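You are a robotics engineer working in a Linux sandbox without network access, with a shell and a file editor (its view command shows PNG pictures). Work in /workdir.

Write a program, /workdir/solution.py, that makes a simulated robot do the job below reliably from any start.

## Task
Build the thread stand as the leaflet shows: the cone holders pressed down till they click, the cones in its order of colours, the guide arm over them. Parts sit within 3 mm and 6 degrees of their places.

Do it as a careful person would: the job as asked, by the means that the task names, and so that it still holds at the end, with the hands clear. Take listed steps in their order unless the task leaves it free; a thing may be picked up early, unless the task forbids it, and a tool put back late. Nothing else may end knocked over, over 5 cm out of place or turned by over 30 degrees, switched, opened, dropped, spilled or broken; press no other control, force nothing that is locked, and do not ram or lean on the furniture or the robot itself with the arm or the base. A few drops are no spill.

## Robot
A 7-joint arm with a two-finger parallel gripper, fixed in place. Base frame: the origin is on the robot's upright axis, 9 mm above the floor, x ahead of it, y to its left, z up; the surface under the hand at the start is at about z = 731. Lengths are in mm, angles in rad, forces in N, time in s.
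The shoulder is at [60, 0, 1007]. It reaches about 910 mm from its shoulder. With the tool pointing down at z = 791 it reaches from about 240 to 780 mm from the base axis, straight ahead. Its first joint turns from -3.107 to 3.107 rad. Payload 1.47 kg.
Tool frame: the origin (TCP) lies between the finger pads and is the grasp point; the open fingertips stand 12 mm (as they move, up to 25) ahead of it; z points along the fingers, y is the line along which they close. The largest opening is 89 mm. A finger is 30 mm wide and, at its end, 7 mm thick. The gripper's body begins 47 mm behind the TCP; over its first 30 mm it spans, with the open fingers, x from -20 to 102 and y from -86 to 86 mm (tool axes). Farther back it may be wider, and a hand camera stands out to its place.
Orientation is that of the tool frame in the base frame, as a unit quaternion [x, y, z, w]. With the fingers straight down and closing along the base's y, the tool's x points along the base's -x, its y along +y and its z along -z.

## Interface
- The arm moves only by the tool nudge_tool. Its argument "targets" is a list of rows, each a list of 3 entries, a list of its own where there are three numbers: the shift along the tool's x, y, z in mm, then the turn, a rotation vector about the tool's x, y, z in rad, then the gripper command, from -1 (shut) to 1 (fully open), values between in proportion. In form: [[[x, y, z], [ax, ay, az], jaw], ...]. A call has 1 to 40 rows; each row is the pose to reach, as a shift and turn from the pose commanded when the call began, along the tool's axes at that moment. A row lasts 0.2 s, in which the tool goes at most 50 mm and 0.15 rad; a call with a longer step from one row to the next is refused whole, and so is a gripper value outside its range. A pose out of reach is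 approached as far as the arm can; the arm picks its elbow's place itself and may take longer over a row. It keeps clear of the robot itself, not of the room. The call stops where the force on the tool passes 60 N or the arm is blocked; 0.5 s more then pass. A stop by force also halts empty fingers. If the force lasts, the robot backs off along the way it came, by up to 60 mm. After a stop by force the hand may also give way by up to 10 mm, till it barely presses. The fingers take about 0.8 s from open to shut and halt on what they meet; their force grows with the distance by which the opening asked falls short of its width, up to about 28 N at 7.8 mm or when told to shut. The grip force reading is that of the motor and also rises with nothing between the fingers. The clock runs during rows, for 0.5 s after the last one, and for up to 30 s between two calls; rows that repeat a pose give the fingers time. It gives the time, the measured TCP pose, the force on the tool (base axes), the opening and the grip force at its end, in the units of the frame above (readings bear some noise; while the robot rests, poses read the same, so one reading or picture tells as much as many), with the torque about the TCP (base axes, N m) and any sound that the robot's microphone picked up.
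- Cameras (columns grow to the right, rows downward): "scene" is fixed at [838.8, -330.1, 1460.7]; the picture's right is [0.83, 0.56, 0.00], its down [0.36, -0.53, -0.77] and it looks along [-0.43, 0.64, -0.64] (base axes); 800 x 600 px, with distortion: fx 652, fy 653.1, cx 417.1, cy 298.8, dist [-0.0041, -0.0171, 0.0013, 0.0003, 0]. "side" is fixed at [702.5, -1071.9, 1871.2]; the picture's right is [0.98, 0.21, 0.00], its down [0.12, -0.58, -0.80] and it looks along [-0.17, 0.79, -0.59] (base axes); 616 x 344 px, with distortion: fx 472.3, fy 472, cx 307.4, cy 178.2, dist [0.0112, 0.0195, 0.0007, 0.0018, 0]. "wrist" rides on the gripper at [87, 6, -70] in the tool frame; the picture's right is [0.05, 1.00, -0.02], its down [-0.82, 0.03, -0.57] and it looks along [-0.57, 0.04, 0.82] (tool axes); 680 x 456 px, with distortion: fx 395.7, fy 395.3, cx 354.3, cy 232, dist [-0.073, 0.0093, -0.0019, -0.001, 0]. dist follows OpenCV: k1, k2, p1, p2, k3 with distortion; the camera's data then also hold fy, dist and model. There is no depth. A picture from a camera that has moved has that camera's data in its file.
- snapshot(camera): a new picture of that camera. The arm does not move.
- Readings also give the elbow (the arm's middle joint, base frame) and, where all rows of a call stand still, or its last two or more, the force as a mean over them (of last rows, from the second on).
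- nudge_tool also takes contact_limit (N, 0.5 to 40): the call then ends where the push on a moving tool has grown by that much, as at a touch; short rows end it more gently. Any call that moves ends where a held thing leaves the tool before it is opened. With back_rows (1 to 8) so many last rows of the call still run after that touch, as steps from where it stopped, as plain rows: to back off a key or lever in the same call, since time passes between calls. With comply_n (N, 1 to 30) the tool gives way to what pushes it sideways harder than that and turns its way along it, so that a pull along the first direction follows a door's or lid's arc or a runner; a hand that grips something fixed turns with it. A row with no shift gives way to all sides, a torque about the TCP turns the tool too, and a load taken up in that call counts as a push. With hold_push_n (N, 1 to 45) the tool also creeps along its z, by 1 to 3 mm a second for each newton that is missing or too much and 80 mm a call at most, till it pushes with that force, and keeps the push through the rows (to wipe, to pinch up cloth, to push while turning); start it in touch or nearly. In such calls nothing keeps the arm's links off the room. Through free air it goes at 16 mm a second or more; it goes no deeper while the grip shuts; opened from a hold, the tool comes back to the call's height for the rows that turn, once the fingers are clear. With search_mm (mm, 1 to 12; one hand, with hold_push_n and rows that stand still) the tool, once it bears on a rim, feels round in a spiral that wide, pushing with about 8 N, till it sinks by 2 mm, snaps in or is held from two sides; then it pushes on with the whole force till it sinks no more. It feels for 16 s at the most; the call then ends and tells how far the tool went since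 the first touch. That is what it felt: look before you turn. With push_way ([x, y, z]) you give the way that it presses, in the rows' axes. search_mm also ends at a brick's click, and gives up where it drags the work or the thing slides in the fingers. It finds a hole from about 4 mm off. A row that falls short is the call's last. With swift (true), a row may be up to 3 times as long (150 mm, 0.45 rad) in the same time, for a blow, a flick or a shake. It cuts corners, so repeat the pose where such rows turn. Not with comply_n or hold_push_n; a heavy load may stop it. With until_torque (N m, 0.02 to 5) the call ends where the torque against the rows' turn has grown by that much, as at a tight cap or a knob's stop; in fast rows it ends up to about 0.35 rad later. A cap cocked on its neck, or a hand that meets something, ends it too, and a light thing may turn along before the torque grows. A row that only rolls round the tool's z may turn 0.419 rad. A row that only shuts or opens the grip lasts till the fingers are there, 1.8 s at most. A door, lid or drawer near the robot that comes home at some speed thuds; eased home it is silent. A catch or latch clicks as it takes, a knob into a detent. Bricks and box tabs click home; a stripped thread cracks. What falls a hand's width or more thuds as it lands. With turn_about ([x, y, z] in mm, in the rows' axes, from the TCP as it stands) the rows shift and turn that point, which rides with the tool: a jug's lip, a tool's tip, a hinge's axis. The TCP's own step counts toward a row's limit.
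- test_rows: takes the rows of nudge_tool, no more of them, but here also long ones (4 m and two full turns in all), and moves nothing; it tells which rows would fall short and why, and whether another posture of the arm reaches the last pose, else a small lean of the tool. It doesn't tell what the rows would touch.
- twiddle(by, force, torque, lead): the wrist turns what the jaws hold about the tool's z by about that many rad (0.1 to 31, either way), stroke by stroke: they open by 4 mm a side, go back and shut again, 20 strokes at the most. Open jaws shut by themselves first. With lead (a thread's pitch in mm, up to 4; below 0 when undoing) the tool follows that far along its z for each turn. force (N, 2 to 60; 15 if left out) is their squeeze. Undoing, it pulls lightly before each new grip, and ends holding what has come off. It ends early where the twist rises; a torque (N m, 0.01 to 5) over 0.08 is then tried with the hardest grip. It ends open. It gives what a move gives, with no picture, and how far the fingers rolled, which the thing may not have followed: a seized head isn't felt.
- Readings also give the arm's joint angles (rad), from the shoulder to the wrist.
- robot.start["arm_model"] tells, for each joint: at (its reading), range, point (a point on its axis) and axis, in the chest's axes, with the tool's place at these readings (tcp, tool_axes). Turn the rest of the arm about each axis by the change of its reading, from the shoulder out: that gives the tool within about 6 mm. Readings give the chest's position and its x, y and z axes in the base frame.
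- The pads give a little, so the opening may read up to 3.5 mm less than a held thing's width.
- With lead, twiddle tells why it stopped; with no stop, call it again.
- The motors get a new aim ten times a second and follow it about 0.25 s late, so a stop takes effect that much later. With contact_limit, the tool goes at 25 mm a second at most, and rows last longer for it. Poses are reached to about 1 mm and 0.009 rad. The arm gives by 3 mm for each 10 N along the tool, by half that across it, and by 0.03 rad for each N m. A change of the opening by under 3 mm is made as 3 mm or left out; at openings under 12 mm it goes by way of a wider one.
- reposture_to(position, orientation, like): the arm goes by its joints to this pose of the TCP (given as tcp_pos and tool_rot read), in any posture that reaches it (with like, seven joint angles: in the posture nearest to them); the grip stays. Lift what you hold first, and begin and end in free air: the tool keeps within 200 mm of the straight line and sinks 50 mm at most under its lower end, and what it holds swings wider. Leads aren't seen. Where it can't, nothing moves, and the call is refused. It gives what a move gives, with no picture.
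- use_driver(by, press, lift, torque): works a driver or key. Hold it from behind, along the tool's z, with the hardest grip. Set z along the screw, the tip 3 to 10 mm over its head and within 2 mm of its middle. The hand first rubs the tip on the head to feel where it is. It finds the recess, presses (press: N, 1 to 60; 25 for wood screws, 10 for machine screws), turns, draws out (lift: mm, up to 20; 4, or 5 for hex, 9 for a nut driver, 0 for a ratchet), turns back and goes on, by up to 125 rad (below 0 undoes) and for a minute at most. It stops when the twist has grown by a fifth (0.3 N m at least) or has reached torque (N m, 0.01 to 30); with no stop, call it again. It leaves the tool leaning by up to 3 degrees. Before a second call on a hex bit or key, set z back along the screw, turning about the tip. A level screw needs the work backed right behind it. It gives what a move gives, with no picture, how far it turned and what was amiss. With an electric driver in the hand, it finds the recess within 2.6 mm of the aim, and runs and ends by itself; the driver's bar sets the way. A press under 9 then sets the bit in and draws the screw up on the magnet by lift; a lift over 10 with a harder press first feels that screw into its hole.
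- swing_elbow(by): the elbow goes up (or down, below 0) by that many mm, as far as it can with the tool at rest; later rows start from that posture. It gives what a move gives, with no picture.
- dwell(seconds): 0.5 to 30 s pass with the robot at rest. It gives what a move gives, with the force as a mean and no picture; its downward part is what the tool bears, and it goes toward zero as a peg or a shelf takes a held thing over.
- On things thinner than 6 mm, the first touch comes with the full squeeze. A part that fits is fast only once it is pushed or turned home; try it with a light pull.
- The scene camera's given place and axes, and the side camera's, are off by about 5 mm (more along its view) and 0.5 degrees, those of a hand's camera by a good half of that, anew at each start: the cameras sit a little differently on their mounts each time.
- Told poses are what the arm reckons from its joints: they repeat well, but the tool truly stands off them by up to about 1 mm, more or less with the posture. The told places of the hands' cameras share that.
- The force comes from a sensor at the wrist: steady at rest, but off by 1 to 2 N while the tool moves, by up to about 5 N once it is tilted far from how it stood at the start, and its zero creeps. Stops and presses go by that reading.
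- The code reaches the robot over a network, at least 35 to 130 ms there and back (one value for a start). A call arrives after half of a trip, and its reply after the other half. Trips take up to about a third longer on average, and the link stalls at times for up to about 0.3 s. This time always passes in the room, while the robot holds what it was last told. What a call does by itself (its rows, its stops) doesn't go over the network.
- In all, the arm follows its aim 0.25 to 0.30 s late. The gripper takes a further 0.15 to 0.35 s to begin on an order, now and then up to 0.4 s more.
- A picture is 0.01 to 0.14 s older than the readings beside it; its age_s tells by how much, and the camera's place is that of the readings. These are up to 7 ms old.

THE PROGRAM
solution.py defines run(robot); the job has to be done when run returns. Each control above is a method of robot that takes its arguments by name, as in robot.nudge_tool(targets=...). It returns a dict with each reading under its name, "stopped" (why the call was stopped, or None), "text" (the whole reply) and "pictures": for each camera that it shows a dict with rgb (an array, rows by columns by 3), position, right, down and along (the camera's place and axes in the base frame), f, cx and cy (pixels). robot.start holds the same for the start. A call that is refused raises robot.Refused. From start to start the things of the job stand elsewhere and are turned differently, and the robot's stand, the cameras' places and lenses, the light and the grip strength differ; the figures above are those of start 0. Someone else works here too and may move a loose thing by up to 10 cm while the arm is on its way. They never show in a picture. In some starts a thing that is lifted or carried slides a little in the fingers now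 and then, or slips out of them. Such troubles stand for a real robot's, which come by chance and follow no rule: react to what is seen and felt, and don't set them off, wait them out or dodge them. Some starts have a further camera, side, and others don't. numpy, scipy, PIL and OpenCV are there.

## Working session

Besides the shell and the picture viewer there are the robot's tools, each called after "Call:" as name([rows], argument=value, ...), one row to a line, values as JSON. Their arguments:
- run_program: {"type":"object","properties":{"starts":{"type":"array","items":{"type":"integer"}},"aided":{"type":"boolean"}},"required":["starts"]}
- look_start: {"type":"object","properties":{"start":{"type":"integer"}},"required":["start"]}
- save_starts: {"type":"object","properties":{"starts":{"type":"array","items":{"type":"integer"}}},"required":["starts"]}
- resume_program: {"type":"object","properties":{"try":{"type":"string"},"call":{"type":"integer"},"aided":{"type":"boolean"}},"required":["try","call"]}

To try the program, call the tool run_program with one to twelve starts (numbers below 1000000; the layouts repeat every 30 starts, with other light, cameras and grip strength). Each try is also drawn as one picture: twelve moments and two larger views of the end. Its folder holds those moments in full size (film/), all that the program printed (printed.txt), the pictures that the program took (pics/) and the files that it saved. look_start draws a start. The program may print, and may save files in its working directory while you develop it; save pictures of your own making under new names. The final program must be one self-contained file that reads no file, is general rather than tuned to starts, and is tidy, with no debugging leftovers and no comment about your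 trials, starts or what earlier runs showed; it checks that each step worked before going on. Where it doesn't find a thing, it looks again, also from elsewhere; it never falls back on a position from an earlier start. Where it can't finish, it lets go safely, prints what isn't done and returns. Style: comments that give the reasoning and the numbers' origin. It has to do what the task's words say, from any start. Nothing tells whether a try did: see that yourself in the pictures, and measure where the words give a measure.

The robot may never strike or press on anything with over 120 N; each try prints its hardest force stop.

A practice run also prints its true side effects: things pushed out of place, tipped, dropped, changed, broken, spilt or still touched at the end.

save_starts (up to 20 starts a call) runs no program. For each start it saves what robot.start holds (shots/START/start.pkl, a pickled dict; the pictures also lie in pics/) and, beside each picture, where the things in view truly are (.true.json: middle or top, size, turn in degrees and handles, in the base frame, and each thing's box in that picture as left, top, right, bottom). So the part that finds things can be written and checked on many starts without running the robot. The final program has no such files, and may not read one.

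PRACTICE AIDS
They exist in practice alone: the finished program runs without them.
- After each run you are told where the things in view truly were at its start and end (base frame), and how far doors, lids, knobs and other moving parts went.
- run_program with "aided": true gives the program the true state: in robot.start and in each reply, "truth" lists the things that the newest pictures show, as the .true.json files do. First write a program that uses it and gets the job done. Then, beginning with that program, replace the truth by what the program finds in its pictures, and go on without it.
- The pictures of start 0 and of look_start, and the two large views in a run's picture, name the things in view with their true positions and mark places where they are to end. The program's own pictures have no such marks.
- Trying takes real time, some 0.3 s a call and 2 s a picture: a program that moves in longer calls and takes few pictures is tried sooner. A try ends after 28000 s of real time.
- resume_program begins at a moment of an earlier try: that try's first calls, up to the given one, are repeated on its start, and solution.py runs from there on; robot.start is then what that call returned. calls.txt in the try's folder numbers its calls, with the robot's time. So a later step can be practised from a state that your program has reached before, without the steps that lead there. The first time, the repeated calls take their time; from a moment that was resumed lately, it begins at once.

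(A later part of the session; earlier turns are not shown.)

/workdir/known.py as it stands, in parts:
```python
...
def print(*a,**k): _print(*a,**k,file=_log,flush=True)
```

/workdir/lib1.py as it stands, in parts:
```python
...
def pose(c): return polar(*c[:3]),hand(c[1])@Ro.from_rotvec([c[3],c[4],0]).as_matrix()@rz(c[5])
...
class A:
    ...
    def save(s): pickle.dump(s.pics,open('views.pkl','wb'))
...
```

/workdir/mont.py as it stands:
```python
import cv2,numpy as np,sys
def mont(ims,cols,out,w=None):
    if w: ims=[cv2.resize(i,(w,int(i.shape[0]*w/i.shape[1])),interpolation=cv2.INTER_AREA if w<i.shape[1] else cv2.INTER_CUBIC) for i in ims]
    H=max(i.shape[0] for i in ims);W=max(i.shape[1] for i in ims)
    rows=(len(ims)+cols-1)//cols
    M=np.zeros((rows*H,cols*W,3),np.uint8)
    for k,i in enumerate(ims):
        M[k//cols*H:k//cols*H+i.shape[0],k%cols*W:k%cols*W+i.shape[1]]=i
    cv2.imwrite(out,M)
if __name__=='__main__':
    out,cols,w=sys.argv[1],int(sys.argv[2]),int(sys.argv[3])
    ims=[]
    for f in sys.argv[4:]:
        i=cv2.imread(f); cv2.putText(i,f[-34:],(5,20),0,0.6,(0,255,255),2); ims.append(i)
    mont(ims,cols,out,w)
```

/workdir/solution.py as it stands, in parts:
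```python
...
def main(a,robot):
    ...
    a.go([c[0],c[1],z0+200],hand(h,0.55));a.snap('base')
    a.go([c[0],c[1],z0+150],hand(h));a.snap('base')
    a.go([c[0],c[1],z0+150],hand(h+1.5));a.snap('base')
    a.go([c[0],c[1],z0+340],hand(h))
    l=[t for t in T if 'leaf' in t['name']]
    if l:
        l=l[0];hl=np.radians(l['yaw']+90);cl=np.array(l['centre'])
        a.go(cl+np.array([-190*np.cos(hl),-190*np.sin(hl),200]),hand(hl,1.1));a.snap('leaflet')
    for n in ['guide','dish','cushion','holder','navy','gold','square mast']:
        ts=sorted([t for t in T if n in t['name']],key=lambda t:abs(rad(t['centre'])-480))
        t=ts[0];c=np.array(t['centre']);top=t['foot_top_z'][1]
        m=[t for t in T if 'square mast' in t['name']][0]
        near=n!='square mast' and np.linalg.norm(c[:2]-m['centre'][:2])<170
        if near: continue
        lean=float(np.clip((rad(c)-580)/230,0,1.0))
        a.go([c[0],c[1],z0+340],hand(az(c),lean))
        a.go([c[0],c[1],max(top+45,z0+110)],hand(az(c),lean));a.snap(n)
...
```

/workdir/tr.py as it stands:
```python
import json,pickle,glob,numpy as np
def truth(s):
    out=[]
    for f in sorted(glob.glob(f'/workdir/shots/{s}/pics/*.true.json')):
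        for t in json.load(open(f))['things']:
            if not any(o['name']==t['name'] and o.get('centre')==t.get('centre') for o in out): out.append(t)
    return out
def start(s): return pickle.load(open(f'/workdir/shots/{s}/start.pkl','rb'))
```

View /workdir/v/a.png

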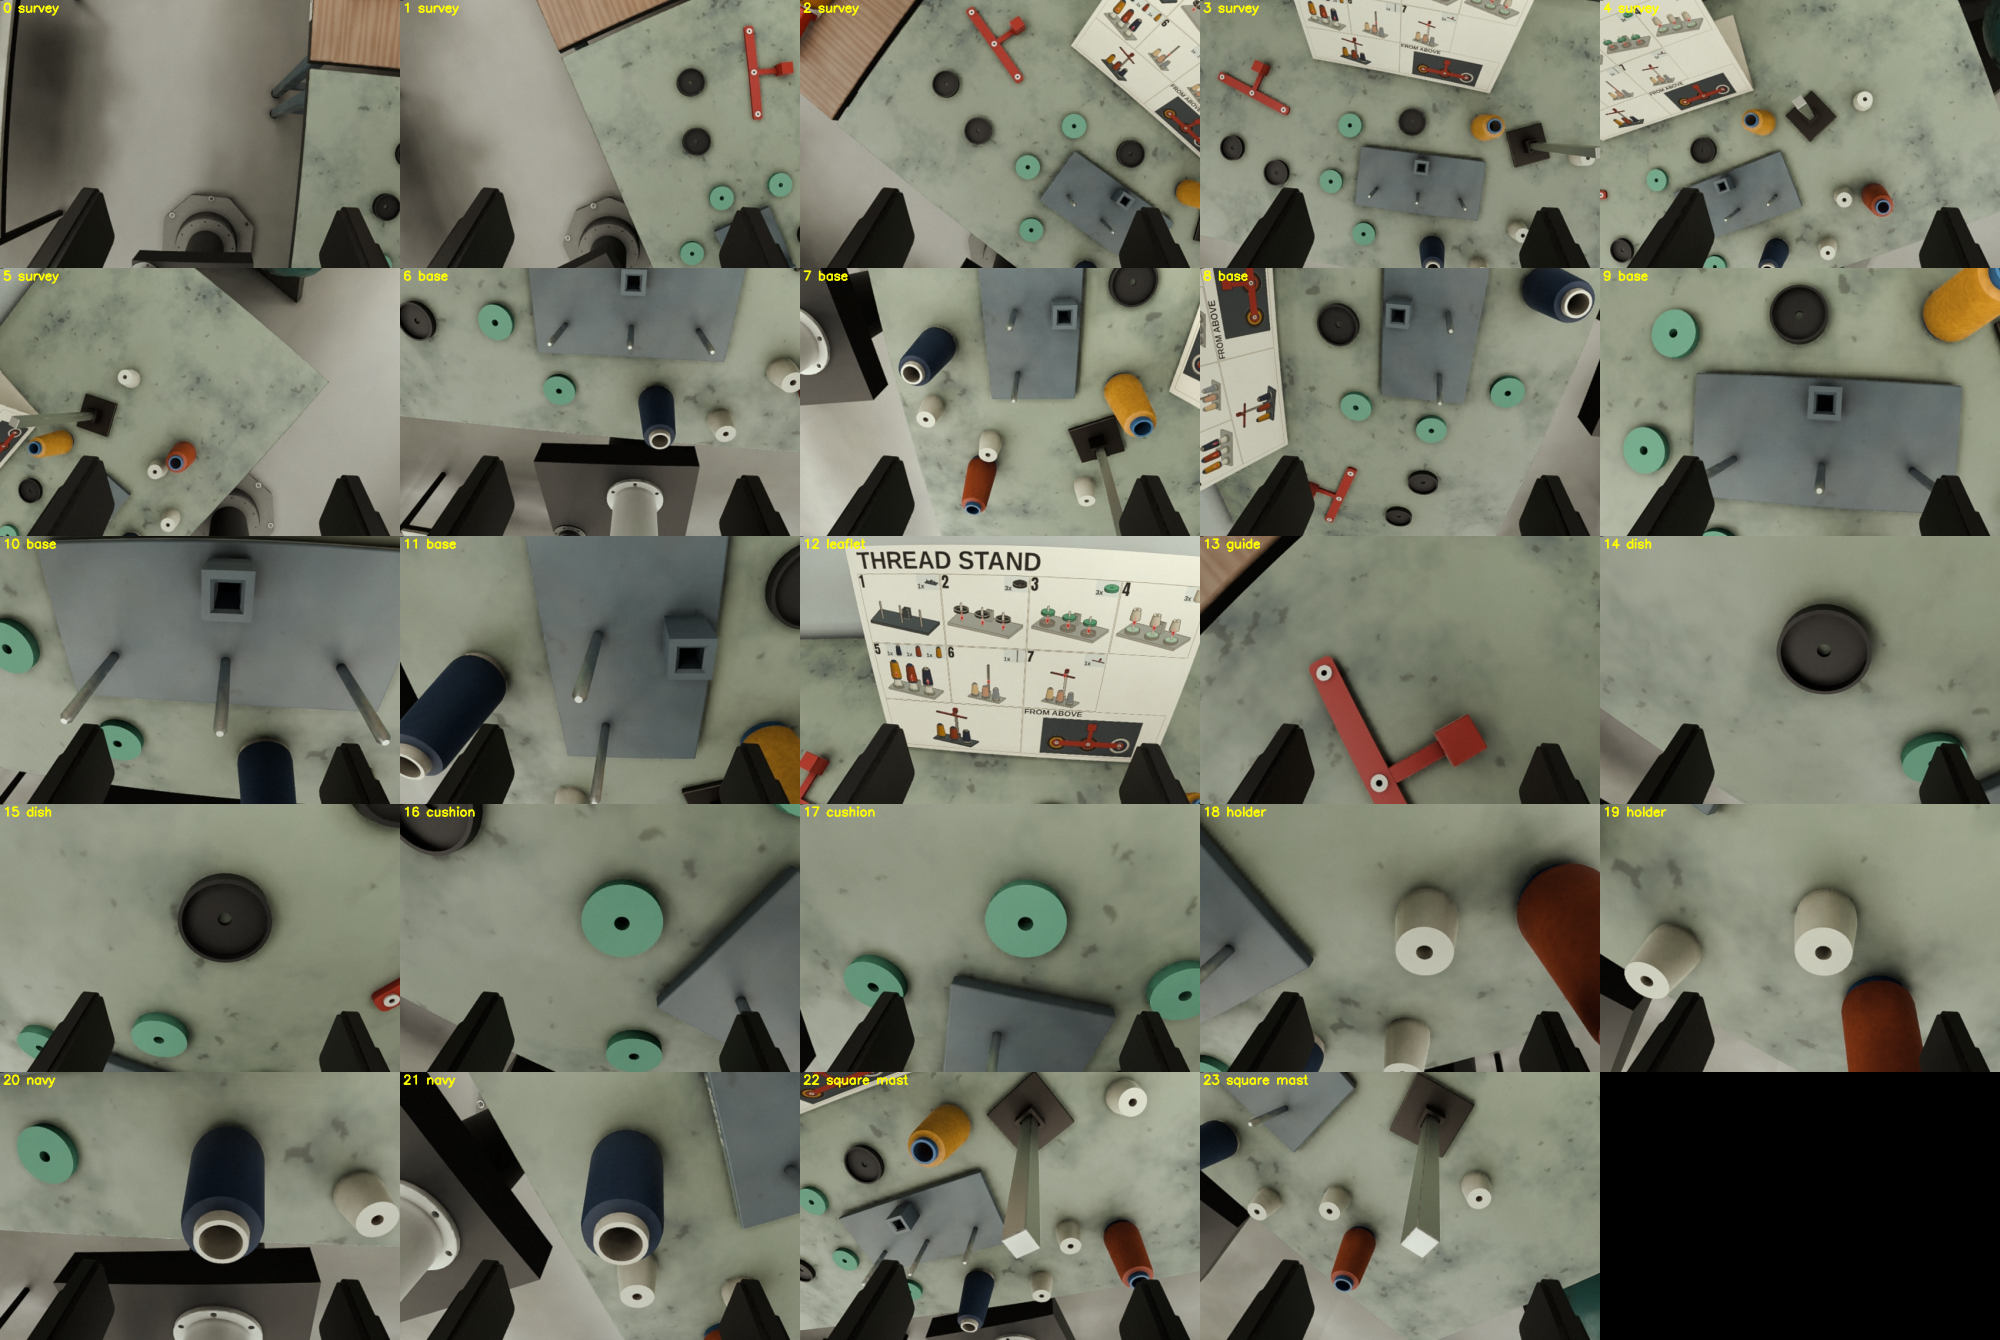

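```bash
cd /workdir; cat > vis0.py <<'E'
import numpy as np,cv2,pickle
from scipy.spatial.transform import Rotation as Ro
from scipy.optimize import least_squares
class View:
    def __init__(s,pic,mount):
        s.pic=pic;s.rgb=pic['rgb'];s.K=np.array([[pic['f'],0,pic['cx']],[0,pic['fy'],pic['cy']],[0,0,1.]]);s.dist=np.array(pic['dist'],float)
        s.R0=Ro.from_matrix(np.column_stack([pic['right'],pic['down'],pic['along']])).as_matrix();s.p0=np.array(pic['position'],float);s.set(mount)
    def set(s,m):
        s.p=s.p0+s.R0@m[:3];s.R=s.R0@Ro.from_rotvec(m[3:6]).as_matrix()
    def project(s,P):
        c=(np.asarray(P,float)-s.p)@s.R;z=np.maximum(c[...,2],1);x=np.clip(c[...,0]/z,-1.5,1.5);y=np.clip(c[...,1]/z,-1.5,1.5)
        k1,k2,p1,p2,k3=s.dist;r=x*x+y*y;g=1+r*(k1+r*(k2+r*k3))
        return np.stack([s.K[0,0]*(x*g+2*p1*x*y+p2*(r+2*x*x))+s.K[0,2],s.K[1,1]*(y*g+p1*(r+2*y*y)+2*p2*x*y)+s.K[1,2]],-1)
    def local(s,uv):
        n=cv2.undistortPointsIter(np.asarray(uv,float).reshape(-1,1,2),s.K,s.dist,None,None,(3,20,1e-8)).reshape(-1,2);return np.column_stack([n,np.ones(len(n))])
    def on(s,uv,z):
        d=s.local(uv)@s.R.T;return s.p+d*((z-s.p[2])/d[:,2:])
def pairs(V,z,search):
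    out=[];H=16
    g=[cv2.cvtColor(v.rgb,cv2.COLOR_RGB2GRAY).astype(np.float32) for v in V]
    xs=np.arange(-100,900,1.);ys=np.arange(-800,900,1.)
    G=np.stack(list(np.meshgrid(xs,ys))+[np.full((len(ys),len(xs)),z)],-1)
    O=[];M=[]
    for v,gi in zip(V,g):
        uv=v.project(G).astype(np.float32)
        l=np.log(cv2.GaussianBlur(v.rgb.astype(np.float32),(0,0),1)+8)
        e=cv2.morphologyEx(l,cv2.MORPH_GRADIENT,np.ones((3,3))).max(2)
        ok=cv2.erode(((e<0.25)&(gi>50)).astype(np.uint8),np.ones((7,7)))
        m=cv2.remap(ok,uv[...,0],uv[...,1],0)*((G-v.p)@v.R[:,2]>30)*(np.linalg.norm(G[...,:2]-v.p[:2],axis=2)<1.3*(v.p[2]-z))
        o=np.log(cv2.remap(gi,uv[...,0],uv[...,1],1)+8);o=cv2.GaussianBlur(o,(0,0),1.2)-cv2.GaussianBlur(o,(0,0),5)
        O.append(o);M.append(cv2.erode(m.astype(np.uint8),np.ones((2*H+9,2*H+9)),borderValue=0)>0)
    for i in range(len(V)):
        for j in range(i):
            m=(M[i]&M[j]);m[:60]=m[-60:]=0;m[:,:60]=m[:,-60:]=0
            if m.sum()<100:continue
            c=cv2.goodFeaturesToTrack(O[i],60,0.05,20,mask=m.astype(np.uint8),blockSize=9)
            if c is None:continue
            A=[];B=[]
            for x,y in c[:,0].astype(int):
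                r=cv2.matchTemplate(O[j][y-H-search:y+H+search+1,x-H-search:x+H+search+1],O[i][y-H:y+H+1,x-H:x+H+1],cv2.TM_CCOEFF_NORMED)
                _,b,_,(u,w)=cv2.minMaxLoc(r)
                if b<0.8 or min(u,w)==0 or max(u,w)==2*search:continue
                du=(r[w,u-1]-r[w,u+1])/(2*(r[w,u-1]+r[w,u+1]-2*b));dw=(r[w-1,u]-r[w+1,u])/(2*(r[w-1,u]+r[w+1,u]-2*b))
                A.append(G[y,x]);B.append(G[y,x]+[u+du-search,w+dw-search,0])
            if A: out.append((i,j,V[i].local(V[i].project(A)),V[j].local(V[j].project(B))))
    return out
def calib(V,extra=False,z=740):
    x=np.r_[np.zeros(6),z,np.zeros(3)]
    for search in (22,5):
        P=pairs(V,x[6],search)
        def res(x):
            for v in V:v.set(x)
            n=np.array([x[7],x[8],1]);c=np.array([500,0,x[6]])
            def hit(v,l):
                d=(l*[1+x[9],1+x[9],1])@v.R.T;return (v.p+d*((c-v.p)@n/(d@n))[:,None])[:,:2]
            return np.concatenate([(hit(V[i],a)-hit(V[j],b)).ravel() for i,j,a,b in P]+[x[:3]/3*.3,x[3:6]/.005*.3,x[7:]*(1 if extra else 1e5)])
        r=least_squares(res,x,loss='soft_l1',f_scale=0.4,x_scale=[1]*3+[.003]*3+[1]+[.001]*3);x=r.x;res(x)
    print('n',len(r.fun)//2,'med',np.median(abs(r.fun)).round(3),np.round(x[:3],2),np.round(np.degrees(x[3:6]),2),x[6].round(2),x[7:].round(4))
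    return x
if __name__=='__main__':
    for run in ['005_start0','005_start3','005_start4']:
        P=pickle.load(open(f'runs/{run}/views.pkl','rb'));print(run)
        mk=lambda I:[View(P[i],np.zeros(6)) for i in I]
        calib(mk(range(6)));calib(mk(range(6,12)));calib(mk([6,7,8]));x=calib(mk(range(12)));calib(mk(range(12)),True)
        np.save(f'runs/{run}/cal.npy',x)
E
time python3 vis0.py
```

```text
005_start0
n 186 med 0.145 [ -5.23   1.98 -12.92] [-0.1  -0.05 -1.02] 748.81 [0. 0. 0.]
n 118 med 0.229 [ 2.09 -1.33  3.26] [-0.1  0.1  0. ] 730.68 [-0.  0.  0.]
n 31 med 0.165 [1.86 7.71 5.06] [-0.22 -0.05  0.  ] 778.3 [-0. -0. -0.]
n 506 med 0.236 [ 3.28 -1.88  2.62] [-0.19 -0.06  0.05] 730.08 [-0.  0.  0.]
n 496 med 0.254 [ 3.25 -1.92  3.24] [-0.2  -0.06  0.06] 730.44 [-0.0004  0.0008  0.0013]
005_start3
n 206 med 0.169 [16.62  3.75 36.5 ] [-0.08  0.02  1.23] 719.53 [-0. -0. -0.]
n 60 med 0.46 [ 4.58 -0.53  4.68] [-0.13 -0.01  0.21] 750.75 [-0.  0. -0.]
n 4 med 0.0 [-0. -0.  0.] [0. 0. 0.] 1164.11 [0. 0. 0.]
n 447 med 0.28 [ 4.68 -1.39  3.66] [-0.26  0.01  0.1 ] 748.61 [-0. -0. -0.]
n 447 med 0.285 [ 4.81 -1.26  3.12] [-0.25 -0.01  0.1 ] 748.74 [-0.0012 -0.0008 -0.0007]
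005_start4
n 238 med 0.153 [  5.11 -18.42 -11.98] [ 0.03 -0.17  0.1 ] 730.09 [0. 0. 0.]
n 142 med 0.343 [ 2.39 -1.34  3.13] [ 0.02 -0.3   0.02] 735.57 [-0. -0. -0.]
n 51 med 0.214 [0.25 0.09 0.3 ] [-0.07  0.28 -0.93] 740.5 [-0. -0. -0.]
n 615 med 0.284 [ 1.88 -1.32  3.29] [ 0.  -0.2 -0.1] 735.89 [-0. -0. -0.]
n 616 med 0.271 [ 1.8  -1.34  2.1 ] [-0.   -0.19 -0.1 ] 735.99 [-0.0005 -0.0006 -0.002 ]
real	0m58.644s
user	0m54.724s
sys	0m7.471s
```

```bash
cd /workdir; cat > crop.py <<'E'
import pickle,sys,cv2,numpy as np
from mont import mont
def crop(v,x0,y0,w,h,k,gam=0.7):
    im=v['rgb'][y0:y0+h,x0:x0+w,::-1]
    im=(255*(im/255.)**gam).astype(np.uint8)
    return cv2.resize(im,None,fx=k,fy=k,interpolation=cv2.INTER_CUBIC)
if __name__=='__main__':
    V=pickle.load(open('runs/005_start3/views.pkl','rb'))
    mont([crop(V[10],285,10,200,350,2.5),crop(V[14],285,10,200,350,2.5,0.5),crop(V[18],285,10,200,350,2.5),crop(V[20],285,10,200,350,2.5),crop(V[22],285,0,200,350,2.5,0.5),crop(V[13],290,106,200,350,2.5),crop(V[12],120,50,200,350,2.5,1),crop(V[12],390,50,200,350,2.5,1)],4,'v/a.png')
E
python3 crop.py
```

```text
(no output)
```

View /workdir/v/a.png

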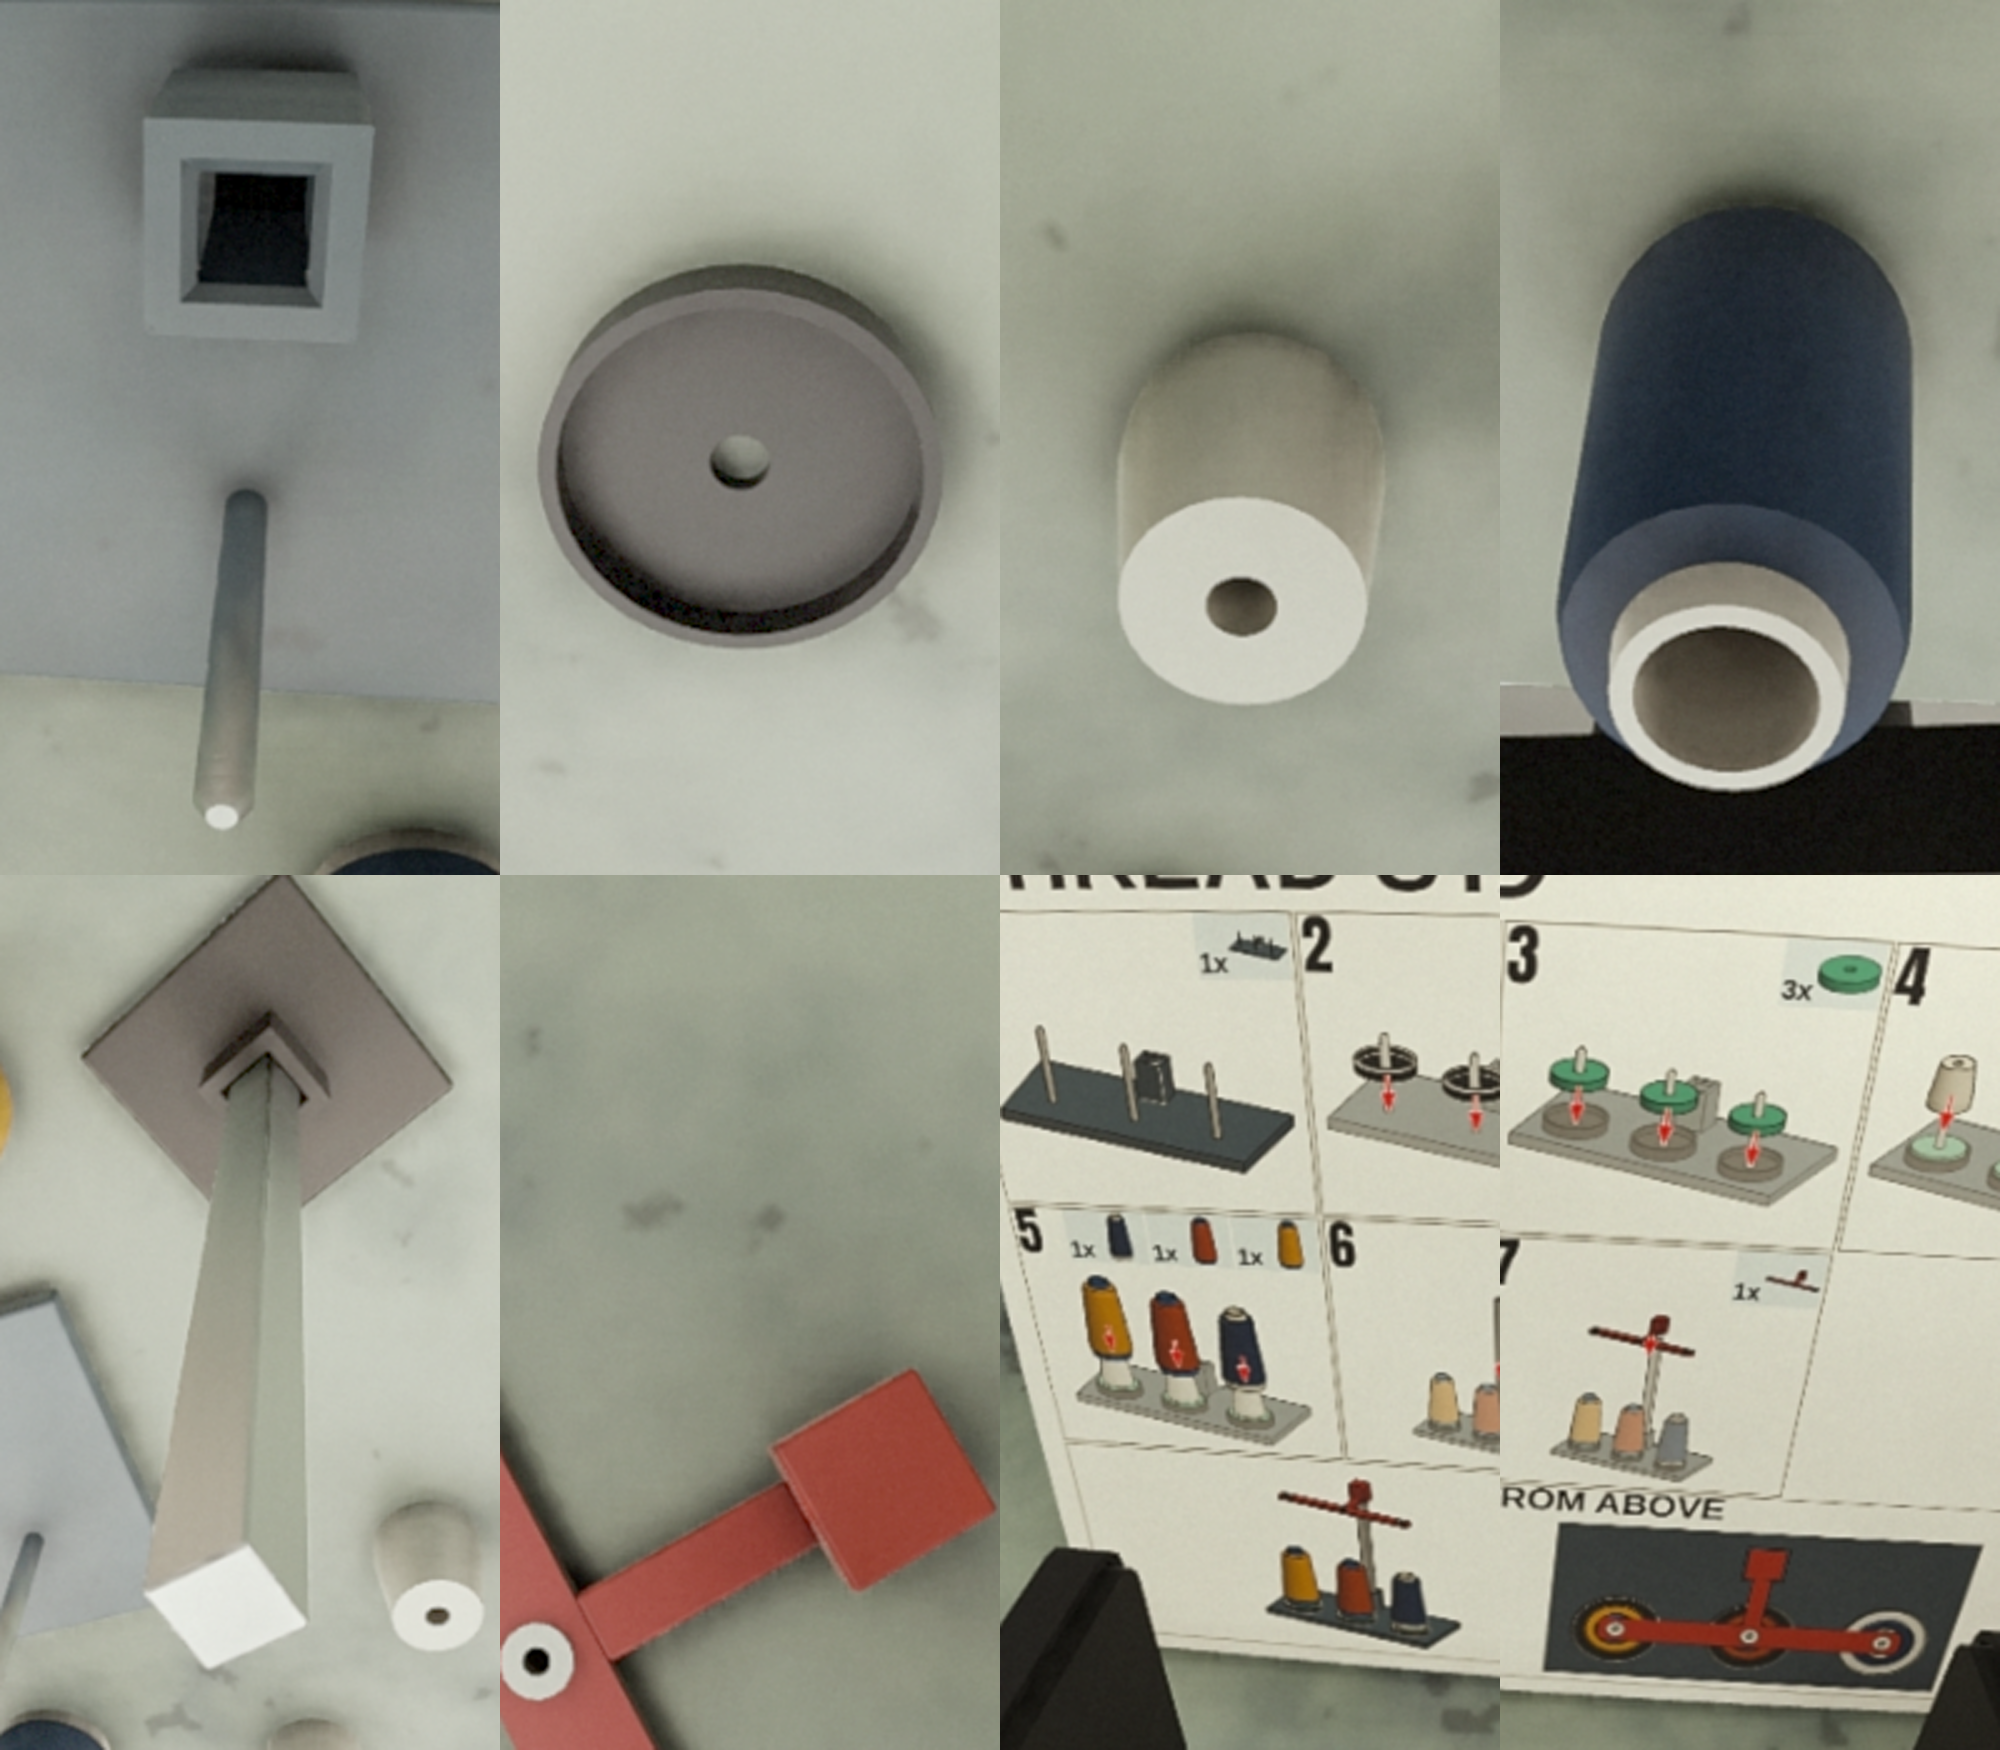

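```bash
mkdir -p /workdir/src; cd /workdir; python3 - <<'E'
from tr import *
import collections
S=collections.defaultdict(list)
for s in range(40):
    T=truth(s);m=[t for t in T if t['name']=='square mast'][0];g=[t for t in T if 'guide' in t['name']][0]
    k=m['size'][2]/241
    z=[t for t in T if 'dish' in t['name']][0]['foot_top_z'][0]
    for t in T: S[t['name']].append(np.r_[t['size'],t['foot_top_z'][0]-z]/k)
    if max(t['tilt'] for t in T)>0: print(s,[(t['name'],t['tilt']) for t in T if t['tilt']])
for k,v in S.items(): print(k,np.round(np.mean(v,0),2),np.round(np.std(v,0),2))
E
cat > src/10_view.py <<'E'
# ---------------------------------------------------------------- geometry

UP = np.array([0.0, 0.0, 1.0])


def turn(vector):
    return Rotation.from_rotvec(vector).as_matrix()


def turn_of(matrix):
    return Rotation.from_matrix(matrix).as_rotvec()


def about_z(angle):
    return turn([0.0, 0.0, angle])


def wrap(angle, period=2 * np.pi):
    return (angle + period / 2) % period - period / 2


def norm(v):
    return np.linalg.norm(v, axis=-1)


def unit(v):
    return v / np.maximum(norm(v), 1e-9)[..., None]


def level(angle):
    return np.array([np.cos(angle), np.sin(angle), 0.0])


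def bearing(v):
    return np.arctan2(v[1], v[0])


def shortest_turn(a, b):
    """The least rotation that takes the unit vector a to b."""
    return turn(unit(np.cross(a, b)) * np.arccos(np.clip(a @ b, -1, 1)))


class Pose:
    """A place p and axes R; pose @ pose chains two, pose(points) maps points."""

    def __init__(self, p=(0, 0, 0), R=None):
        self.p = np.array(p, float)
        self.R = np.eye(3) if R is None else np.array(R, float)

    def __matmul__(self, other):
        return Pose(self(other.p), self.R @ other.R)

    def __call__(self, points):
        return np.asarray(points, float) @ self.R.T + self.p

    def inverse(self):
        return Pose(-self.p @ self.R, self.R.T)

    def shifted(self, by):
        return Pose(self.p + by, self.R)

    def at_height(self, z):
        return Pose([self.p[0], self.p[1], z], self.R)

    @property
    def yaw(self):
        return bearing(self.R[:, 0])

    @property
    def tilt(self):
        return np.arccos(np.clip(self.R[2, 2], -1, 1))


# ---------------------------------------------------------------- pictures

class View:
    """A picture of the wrist camera, with the camera's place."""

    def __init__(self, picture, tool, opening, mount):
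        self.rgb, self.tool, self.opening = picture["rgb"], tool, opening
        self.size = np.array(self.rgb.shape[1::-1])
        self.focal = np.array([picture["f"], picture.get("fy", picture["f"])])
        self.centre = np.array([picture["cx"], picture["cy"]])
        self.dist = np.array(picture.get("dist", np.zeros(5)), float)
        axes = np.column_stack([picture[k] for k in ("right", "down", "along")])
        self.told = Pose(picture["position"], turn(turn_of(axes)))
        self.remount(mount)
        # The square root evens out the contrast of edges on dark and on bright parts.
        self.tone = cv2.GaussianBlur(np.sqrt(self.rgb.astype(np.float32) + 4), (0, 0), 0.7)

    def remount(self, mount):
        """Correct the told place by the camera's shift and turn on its bracket."""
        self.camera = self.told @ Pose(mount[:3], turn(mount[3:6]))

    def project(self, points):
        c = (np.asarray(points, float) - self.camera.p) @ self.camera.R
        # Clipped because the distortion polynomial folds back far outside the picture.
        xy = np.clip(c[..., :2] / np.maximum(c[..., 2:], 1.0), -1.4, 1.4)
        x, y = xy[..., 0], xy[..., 1]
        k1, k2, p1, p2, k3 = self.dist
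        r = x * x + y * y
        g = 1 + r * (k1 + r * (k2 + r * k3))
        bent = np.stack([x * g + 2 * p1 * x * y + p2 * (r + 2 * x * x),
                         y * g + 2 * p2 * x * y + p1 * (r + 2 * y * y)], -1)
        return bent * self.focal + self.centre

    def rays(self, pixels):
        """Lines of sight in the camera's own axes."""
        flat = ((np.asarray(pixels, float) - self.centre) / self.focal).reshape(-1, 1, 2)
        xy = cv2.undistortPoints(flat, np.eye(3), self.dist).reshape(-1, 2)
        return np.column_stack([xy, np.ones(len(xy))])

    def hit(self, rays, z):
        """Where these lines of sight reach the height z."""
        way = rays @ self.camera.R.T
        return self.camera.p + way * ((z - self.camera.p[2]) / np.minimum(way[:, 2:], -1e-3))

    def inside(self, pixels, margin=3):
        return np.all((pixels > margin) & (pixels < self.size - 1 - margin), axis=-1)


def sample(image, pixels):
    """The image's values at an array of pixels of any shape; 0 outside the picture."""
    flat = pixels.reshape(-1, 2).astype(np.float32)
    grid = np.pad(flat, ((0, -len(flat) % 1024), (0, 0))).reshape(-1, 1024, 2)
    values = cv2.remap(image, grid, None, cv2.INTER_LINEAR).reshape((-1,) + image.shape[2:])
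    return values[:len(flat)].reshape(pixels.shape[:-1] + image.shape[2:])


E
cat > src/20_shape.py <<'E'
# ---------------------------------------------------------------- shapes and their fit to pictures

class Shape:
    """A part as convex solids, which hide things, and the edges that it shows."""

    def __init__(self):
        self.solids = []       # each a list of planes (nx, ny, nz, d); inside is n.x < d
        self.corners = []      # the vertices of each solid
        self.flanks = []       # round solids, whose outline depends on the viewpoint
        self.edges = np.zeros((0, 6))   # point and tangent

    def line(self, a, b, count=None):
        a, b = np.array(a, float), np.array(b, float)
        count = count or int(np.clip(norm(b - a) / 2.5, 5, 24))
        points = a + np.linspace(0.08, 0.92, count)[:, None] * (b - a)
        self.edges = np.vstack([self.edges, np.hstack([points, np.tile(unit(b - a), (count, 1))])])
        return self

    def ring(self, r, z, x=0.0, y=0.0, count=None):
        a = np.linspace(0, 2 * np.pi, count or int(np.clip(4 * r, 12, 48)), endpoint=False)
        rows = np.column_stack([x + r * np.cos(a), y + r * np.sin(a), z + 0 * a,
                                -np.sin(a), np.cos(a), 0 * a])
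        self.edges = np.vstack([self.edges, rows])
        return self

    def frame(self, x0, x1, y0, y1, z, count=None):
        loop = [(x0, y0, z), (x1, y0, z), (x1, y1, z), (x0, y1, z)]
        for i in range(4):
            self.line(loop[i - 1], loop[i], count)
        return self

    def box(self, x0, x1, y0, y1, z0, z1, count=None):
        self.solids.append(np.column_stack([np.vstack([np.eye(3), -np.eye(3)]),
                                            [x1, y1, z1, -x0, -y0, -z0]]))
        self.corners.append(np.array(list(itertools.product((x0, x1), (y0, y1), (z0, z1)))))
        for x, y in itertools.product((x0, x1), (y0, y1)):
            self.line((x, y, z0), (x, y, z1), count)
        return self.frame(x0, x1, y0, y1, z1, count)

    def cone(self, r0, z0, r1, z1, x=0.0, y=0.0):
        out = np.array([level(a) for a in np.linspace(0, 2 * np.pi, 24, endpoint=False)])
        low, high = [x, y, z0] + r0 * out, [x, y, z1] + r1 * out
        normals = unit(out * (z1 - z0) + UP * (r0 - r1))
        sides = np.column_stack([normals, np.sum(normals * low, axis=1)])
        self.solids.append(np.vstack([sides, [0, 0, 1, z1], [0, 0, -1, -z0]]))
        self.corners.append(np.vstack([low, high]))
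        if z1 - z0 > 15:
            self.flanks.append((x, y, r0, z0, r1, z1))
        return self

    def outline(self, eye):
        """All edges, with the lines along which sight from eye grazes the round solids."""
        rows = [self.edges]
        for x, y, r0, z0, r1, z1 in self.flanks:
            to_eye = eye - [x, y, z0]
            ratio = (r0 + (r1 - r0) * to_eye[2] / (z1 - z0)) / max(norm(to_eye[:2]), 1e-6)
            for side in (-1, 1) if abs(ratio) < 0.95 else ():
                out = level(bearing(to_eye) + side * np.arccos(ratio))
                rows.append(Shape().line([x, y, z0] + r0 * out, [x, y, z1] + r1 * out, 14).edges)
        return np.vstack(rows)

    def hides(self, points, eye, grow=-0.4):
        """Which points lie behind the shape. Shrunk a little, it spares its own front edges."""
        hidden = np.zeros(len(points), bool)
        for planes in self.solids:
            gap = planes[:, 3] + grow - points @ planes[:, :3].T
            rate = (eye - points) @ planes[:, :3].T
            when = gap / np.where(np.abs(rate) < 1e-9, 1e-9, rate)
            enter = np.where(rate <= -1e-9, when, 0).max(axis=1)
            leave = np.where(rate > -1e-9, when, 1).min(axis=1)
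            hidden |= enter < leave
        return hidden

    def distance(self, points):
        """A lower bound of each point's distance from the shape."""
        return np.min([(points @ s[:, :3].T - s[:, 3]).max(axis=1) for s in self.solids], axis=0)


class Body:
    """A shape at a pose, in a size of its own."""

    def __init__(self, kind, pose, scale=1.0, shape=None):
        self.kind, self.pose, self.scale = kind, pose, scale
        self.shape = shape or SHAPES[kind]

    def moved(self, pose):
        return Body(self.kind, pose, self.scale, self.shape)

    def world(self, points):
        return self.pose(np.asarray(points, float) * self.scale)

    def own(self, points):
        return self.pose.inverse()(points) / self.scale

    def hides(self, points, eye, grow):
        return self.shape.hides(self.own(points), self.own(eye), grow)

    def distance(self, points):
        return self.shape.distance(self.own(points)) * self.scale

    def corners(self):
        return self.world(np.vstack(self.shape.corners))

    def middle(self):
        own = np.vstack(self.shape.corners)
        return self.world((own.min(axis=0) + own.max(axis=0)) / 2)

    def edges_in(self, view, others=()):
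        """The edge points (own frame) that this picture can show."""
        eye = self.own(view.camera.p)
        edges = self.shape.outline(eye)
        edges = edges[view.inside(view.project(self.world(edges[:, :3])), 5)]
        edges = edges[~self.shape.hides(edges[:, :3], eye)]
        for other in [fingers(view.tool, view.opening), *others]:
            edges = edges[~other.hides(self.world(edges[:, :3]), view.camera.p, 1.0)]
        return edges

    def trace(self, view, edges):
        """The pixels of these edge points and the edges' directions in the picture."""
        pixels = view.project(self.world(edges[:, :3]))
        return pixels, unit(view.project(self.world(edges[:, :3] + 0.1 * edges[:, 3:])) - pixels)

    def silhouette(self, view):
        mask = np.zeros(view.rgb.shape[:2], np.uint8)
        for corners in self.shape.corners:
            hull = cv2.convexHull(np.round(8 * view.project(self.world(corners))).astype(np.int32))
            cv2.fillConvexPoly(mask, hull, 1, shift=3)
        return mask


def tip_ahead(opening):
    """How far the fingertips stand ahead of the TCP. They swing on links 55 mm long, which
    gives the stated 12 mm when open and 25 mm at the most."""
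    return np.sqrt(55.0 ** 2 - (opening / 2 - 9) ** 2) - 30.0


@functools.lru_cache(maxsize=None)
def finger_shape(opening):
    half, tip, shape = opening / 2, tip_ahead(opening), Shape()
    for thick, z0, z1 in ((8, tip - 12, tip), (14, tip - 38, tip - 12), (33, tip - 68, tip - 38)):
        shape.box(-15.5, 15.5, half, half + thick, z0, z1)
        shape.box(-15.5, 15.5, -half - thick, -half, z0, z1)
    return shape


def fingers(tool, opening):
    return Body("fingers", tool, shape=finger_shape(round(opening)))


def contrast_across(view, pixels, along, reach):
    """Edge strength at half-pixel steps across each edge, averaged over 5 px along it."""
    across = along[:, ::-1] * [1, -1]
    steps = np.arange(-reach - 1, reach + 1.01, 0.5)
    grid = (pixels[:, None, None] + steps[:, None, None] * across[:, None, None]
            + np.array([-2.0, 0.0, 2.0])[:, None] * along[:, None, None])
    profile = sample(view.tone, np.clip(grid, 0, view.size - 1)).mean(axis=2)
    return steps[1:-1], across, norm(profile[:, 2:] - profile[:, :-2])


def match_edges(body, view, others, reach):
    """For each visible edge point: the nearest clear edge of the picture, and its weight."""
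    edges = body.edges_in(view, others)
    if len(edges) == 0:
        return edges, np.zeros((0, 2)), np.zeros((0, 2)), np.zeros(0)
    pixels, along = body.trace(view, edges)
    steps, across, strength = contrast_across(view, pixels, along, reach)
    a, b, c = strength[:, :-2], strength[:, 1:-1], strength[:, 2:]
    merit = (b >= a) * (b > c) * b / (b + 0.6) * np.exp(-0.5 * (steps[1:-1] / (0.8 * reach)) ** 2)
    best = merit.argmax(axis=1)
    a, b, c, merit = (v[np.arange(len(best)), best] for v in (a, b, c, merit))
    offset = steps[1:-1][best] + np.clip(0.25 * (a - c) / np.minimum(a + c - 2 * b, -1e-6), -1, 1)
    # Grain alone gives a strength of about 0.1; from 0.5 on an edge counts fully.
    weight = (merit > 0) * np.clip((b - 0.12) / 0.38, 0, 1)
    return edges, pixels + offset[:, None] * across, across, weight


E
cat > head.py <<'E'
import functools,itertools,pickle,cv2,numpy as np
from scipy.spatial.transform import Rotation
from scipy.optimize import least_squares
E
cat > measure.py <<'E'
exec(open('head.py').read()+open('src/10_view.py').read()+open('src/20_shape.py').read())
from mont import mont
from tr import truth
def base(d):
    s=Shape().box(-130,130,d['y0'],d['y1'],0,d['t'],16).box(-d['sw'],d['sw'],d['sy']-d['sw'],d['sy']+d['sw'],d['t'],d['sh'],10)
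    s.frame(-d['m'],d['m'],d['sy']-d['m'],d['sy']+d['m'],d['sh'],8).frame(-d['h'],d['h'],d['sy']-d['h'],d['sy']+d['h'],d['sh']-0.3,8)
    for x in (-d['p'],0,d['p']): s.cone(d['r'],d['t'],d['r'],d['H']-5,x).ring(d['rt'],d['H'],x,count=12)
    return s
def dish(d): return Shape().cone(d['r'],0,d['r'],d['f']).ring(d['r'],d['H'],count=48).ring(d['ri'],d['H'],count=48).ring(d['h'],d['f'],count=16)
def cushion(d): return Shape().cone(d['r'],0,d['r'],d['H']).ring(d['r'],d['H'],count=48).ring(d['r'],0,count=48).ring(d['h'],d['H'],count=16)
def holder(d): return Shape().cone(d['r'],0,d['rt'],d['H']).ring(d['rt'],d['H'],count=48).ring(d['r'],0,count=48).ring(d['h'],d['H'],count=16)
def cone(d): return Shape().cone(d['r'],d['z0'],d['r1'],d['z1']).cone(d['r1'],d['z1'],d['r2'],d['z2']).cone(d['r2'],d['z2'],d['rt'],d['H']).ring(d['r'],d['z0'],count=48).ring(d['r1'],d['z1'],count=48).ring(d['r2'],d['z2'],count=48).ring(d['rt'],d['H'],count=48).ring(d['h'],d['H'],count=48)
def guide(d):
    c=d['c'];s=Shape().box(-c,c,-c,c,0,d['H'],10).box(-d['L'],d['L'],-d['y']-d['w'],-d['y']+d['w'],0,d['t'],20).box(-d['sw'],d['sw'],-d['y']+d['w'],-c,0,d['st'],10)
    for x in (-d['p'],0,d['p']): s.ring(d['r'],d['e'],x,-d['y'],16)
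    return s
def mast(d): return Shape().box(-d['w'],d['w'],-d['w'],d['w'],36,d['H'],16)
def rest(d): return Shape().box(-d['w'],d['w'],-d['w'],d['w'],0,d['t'],16).box(-d['c'],d['c'],-d['c'],d['c'],d['t'],d['H'],8)
M={'base':(base,dict(y0=-50,y1=75,t=12,sw=14.5,sy=58,sh=48,m=9.7,h=7.3,p=87,r=3.6,rt=1.9,H=90.6)),
'dish':(dish,dict(r=28.8,ri=26,H=10.5,f=3,h=4.3)),'cushion':(cushion,dict(r=25,H=9.5,h=4.6)),'holder':(holder,dict(r=19.2,rt=15,H=40.4,h=4.3)),
'navy':(cone,dict(r=27,z0=8,r1=21,z1=90,r2=14,z2=96,rt=13.4,h=10.5,H=104)),'gold':(cone,dict(r=27,z0=8,r1=21,z1=90,r2=14,z2=96,rt=13.4,h=10.5,H=104)),
'guide':(guide,dict(c=13.5,H=29.8,L=98.2,y=58,w=9.6,t=7.7,sw=6.5,st=7.7,p=87,r=6.5,e=8.5)),'square mast':(mast,dict(w=6.75,H=248.7))}
import sys
ims=[]
for st in (0,3,4):
    run=f'runs/005_start{st}';P=pickle.load(open(run+'/views.pkl','rb'));cal=np.load(run+'/cal.npy');T=truth(st)
    k=[t for t in T if 'base' in t['name']][0]['size'][0]/260
    for n,(fn,d0) in M.items():
        V=[View(p,Pose(p['p'],p['R']),p['opening'],cal) for p in P if p['tag']==n]
        if not V: continue
        t=min([t for t in T if n in t['name']],key=lambda t:norm(V[0].tool.p[:2]-t['centre'][:2]))
        if n in('guide','square mast'): V+=[View(p,Pose(p['p'],p['R']),p['opening'],cal) for p in P if p['tag'] in('survey','base')]
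        yaw=np.radians(t['yaw']);c=np.r_[t['centre'][:2],cal[6]]
        if n=='base': c-=about_z(yaw)@[0,12.5*k,0]
        if n=='guide': c+=about_z(yaw)@[0,27*k,0]
        keys=list(d0);x0=np.r_[c[:2],yaw,k,[d0[a] for a in keys]];x=x0.copy()
        mk=lambda x:Body(n,Pose([x[0],x[1],cal[6]],about_z(x[2])),x[3],fn(dict(zip(keys,x[4:]))))
        for reach in (7,5,3,2,2):
            b=mk(x);ms=[]
            for v in V:
                e,tg,ac,w=match_edges(b,v,[],reach);al=b.shape.outline(b.own(v.camera.p))
                idx=[int(np.argmin(norm(al-r))) for r in e];ms.append((v,idx,tg,ac,w,b.own(v.camera.p)))
            def res(x):
                b=mk(x)
                return np.concatenate([w*np.sum((v.project(b.world(b.shape.outline(eye)[idx,:3]))-tg)*ac,1) for v,idx,tg,ac,w,eye in ms]+[(x-x0)*0.1,[(x[3]-k)*(1 if n=='base' else 1e4)],[(x[2]-yaw)*(0 if n in('base','guide','square mast') else 1e3)]])
            r=least_squares(res,x,loss='cauchy',f_scale=reach/4,max_nfev=10,x_scale='jac');x=r.x
        if n=='base':k=x[3]
        print(st,n,len(V),np.round(x[:4]-x0[:4],3),' '.join(f'{a}={v:.1f}' for a,v in zip(keys,x[4:])),'res',np.median(abs(r.fun)).round(2))
        if st==0 or (st==3 and n in('base','navy')):
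            v=V[-2] if n=='base' else V[0];b=mk(x);im=cv2.resize(v.rgb[...,::-1],None,fx=2,fy=2)
            px=b.trace(v,b.edges_in(v))[0]*2+.5
            for q in px: cv2.circle(im,tuple(np.round(q*8).astype(int)),8,(255,0,255),-1,16,3)
            c=np.clip(px.mean(0).astype(int)-250,0,[1360-500,912-500]);ims.append(im[c[1]:c[1]+500,c[0]:c[0]+500])
mont(ims[:8],4,'v/a.png')
E
time python3 measure.py
```

```text
spool dish [57.5  57.5  10.54  0.  ] [0.3  0.3  0.31 0.  ]
spool cushion [49.71 49.71  9.61  0.05] [0.26 0.26 0.33 0.2 ]
gold topstitch cone [5.4000e+01 5.4000e+01 1.0406e+02 2.0000e-02] [0.25 0.25 0.36 0.15]
rust topstitch cone [5.4000e+01 5.4000e+01 1.0406e+02 2.0000e-02] [0.25 0.25 0.36 0.15]
navy topstitch cone [5.4000e+01 5.4000e+01 1.0406e+02 2.0000e-02] [0.25 0.25 0.36 0.15]
square mast [ 13.4   13.4  241.     7.58] [0.28 0.28 0.   0.41]
thread guide arm [1.9661e+02 8.1000e+01 2.9880e+01 2.0000e-02] [0.4  0.27 0.28 0.15]
cone holder [38.56 38.56 40.43  0.  ] [0.27 0.27 0.29 0.  ]
thread stand base [2.6016e+02 1.2522e+02 9.0560e+01 3.0000e-02] [0.32 0.29 0.27 0.17]
thread stand leaflet [418.9  192.49 264.3    0.  ] [20.63  9.48 13.02  0.  ]
mast rest [77.12 77.12 34.72  0.  ] [0.32 0.32 0.28 0.  ]
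0 base 6 [ 5.000e-03 -2.648e+00  1.000e-03  6.000e-03] y0=-47.7 y1=76.4 t=12.0 sw=13.6 sy=59.7 sh=50.6 m=6.8 h=6.8 p=90.0 r=3.0 rt=3.0 H=87.6 res 0.18
0 dish 2 [ 0.457  0.081 -0.    -0.   ] r=28.6 ri=26.0 H=10.3 f=3.7 h=4.3 res 0.26
0 cushion 2 [ 0.941 -0.705 -0.    -0.   ] r=24.8 H=9.7 h=4.3 res 0.42
0 navy 2 [ 0.701 -0.709  0.     0.   ] r=26.7 z0=12.5 r1=20.3 z1=92.5 r2=13.3 z2=98.0 rt=12.6 h=9.9 H=103.6 res 0.25
0 gold 2 [-1.000e-03 -1.003e+00  0.000e+00  0.000e+00] r=26.7 z0=11.3 r1=20.5 z1=90.9 r2=13.2 z2=97.4 rt=12.6 h=9.8 H=103.2 res 0.28
0 guide 13 [ 1.114  1.292  0.006 -0.   ] c=11.4 H=28.1 L=98.2 y=59.5 w=9.7 t=5.2 sw=6.1 st=2.6 p=86.5 r=5.9 e=7.0 res 0.33
0 square mast 13 [ 0.796 -0.893 -0.004 -0.   ] w=6.5 H=247.4 res 0.24
3 base 6 [-0.68  -0.019  0.01  -0.003] y0=-48.4 y1=76.6 t=12.4 sw=13.7 sy=59.5 sh=51.4 m=9.1 h=6.8 p=89.9 r=3.4 rt=3.6 H=86.1 res 0.16
3 dish 2 [0.61  0.221 0.    0.   ] r=28.8 ri=26.2 H=9.9 f=3.2 h=4.4 res 0.31
3 cushion 2 [ 0.068 -0.168  0.    -0.   ] r=25.0 H=9.1 h=4.6 res 0.18
3 holder 2 [ 0.258 -0.584 -0.     0.   ] r=19.9 rt=15.0 H=39.8 h=4.2 res 0.42
3 navy 2 [ 0.887 -0.373 -0.     0.   ] r=27.1 z0=10.4 r1=20.6 z1=91.9 r2=13.4 z2=97.0 rt=12.7 h=10.0 H=103.8 res 0.16
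3 guide 13 [ 2.576 -0.144  0.009  0.   ] c=11.6 H=28.9 L=97.9 y=59.9 w=9.7 t=6.0 sw=5.7 st=5.3 p=87.1 r=5.9 e=7.5 res 0.3
3 square mast 14 [ 0.239  0.186 -0.018 -0.   ] w=6.6 H=248.0 res 0.31
4 base 6 [-1.909 -0.463  0.002  0.004] y0=-48.4 y1=76.0 t=10.6 sw=13.7 sy=59.8 sh=50.4 m=6.6 h=6.6 p=89.8 r=3.2 rt=3.7 H=86.4 res 0.16
4 dish 2 [ 0.297 -0.106 -0.    -0.   ] r=28.4 ri=25.7 H=11.0 f=4.3 h=4.3 res 0.16
4 cushion 2 [ 0.363  0.042 -0.    -0.   ] r=24.6 H=10.0 h=4.2 res 0.25
4 holder 2 [ 0.432  0.132 -0.     0.   ] r=18.9 rt=14.9 H=40.7 h=3.9 res 0.19
4 gold 2 [ 0.161 -0.307 -0.     0.   ] r=26.3 z0=11.3 r1=20.1 z1=92.1 r2=13.0 z2=97.7 rt=12.4 h=9.6 H=104.1 res 0.17
4 guide 14 [ 1.611  1.275  0.006 -0.   ] c=11.1 H=29.5 L=96.4 y=59.4 w=8.3 t=7.2 sw=6.2 st=3.8 p=86.3 r=6.0 e=7.1 res 0.34
4 square mast 13 [-0.907  0.634  0.004 -0.   ] w=6.4 H=245.9 res 0.27
real	0m13.055s
user	0m22.095s
sys	0m0.143s
```

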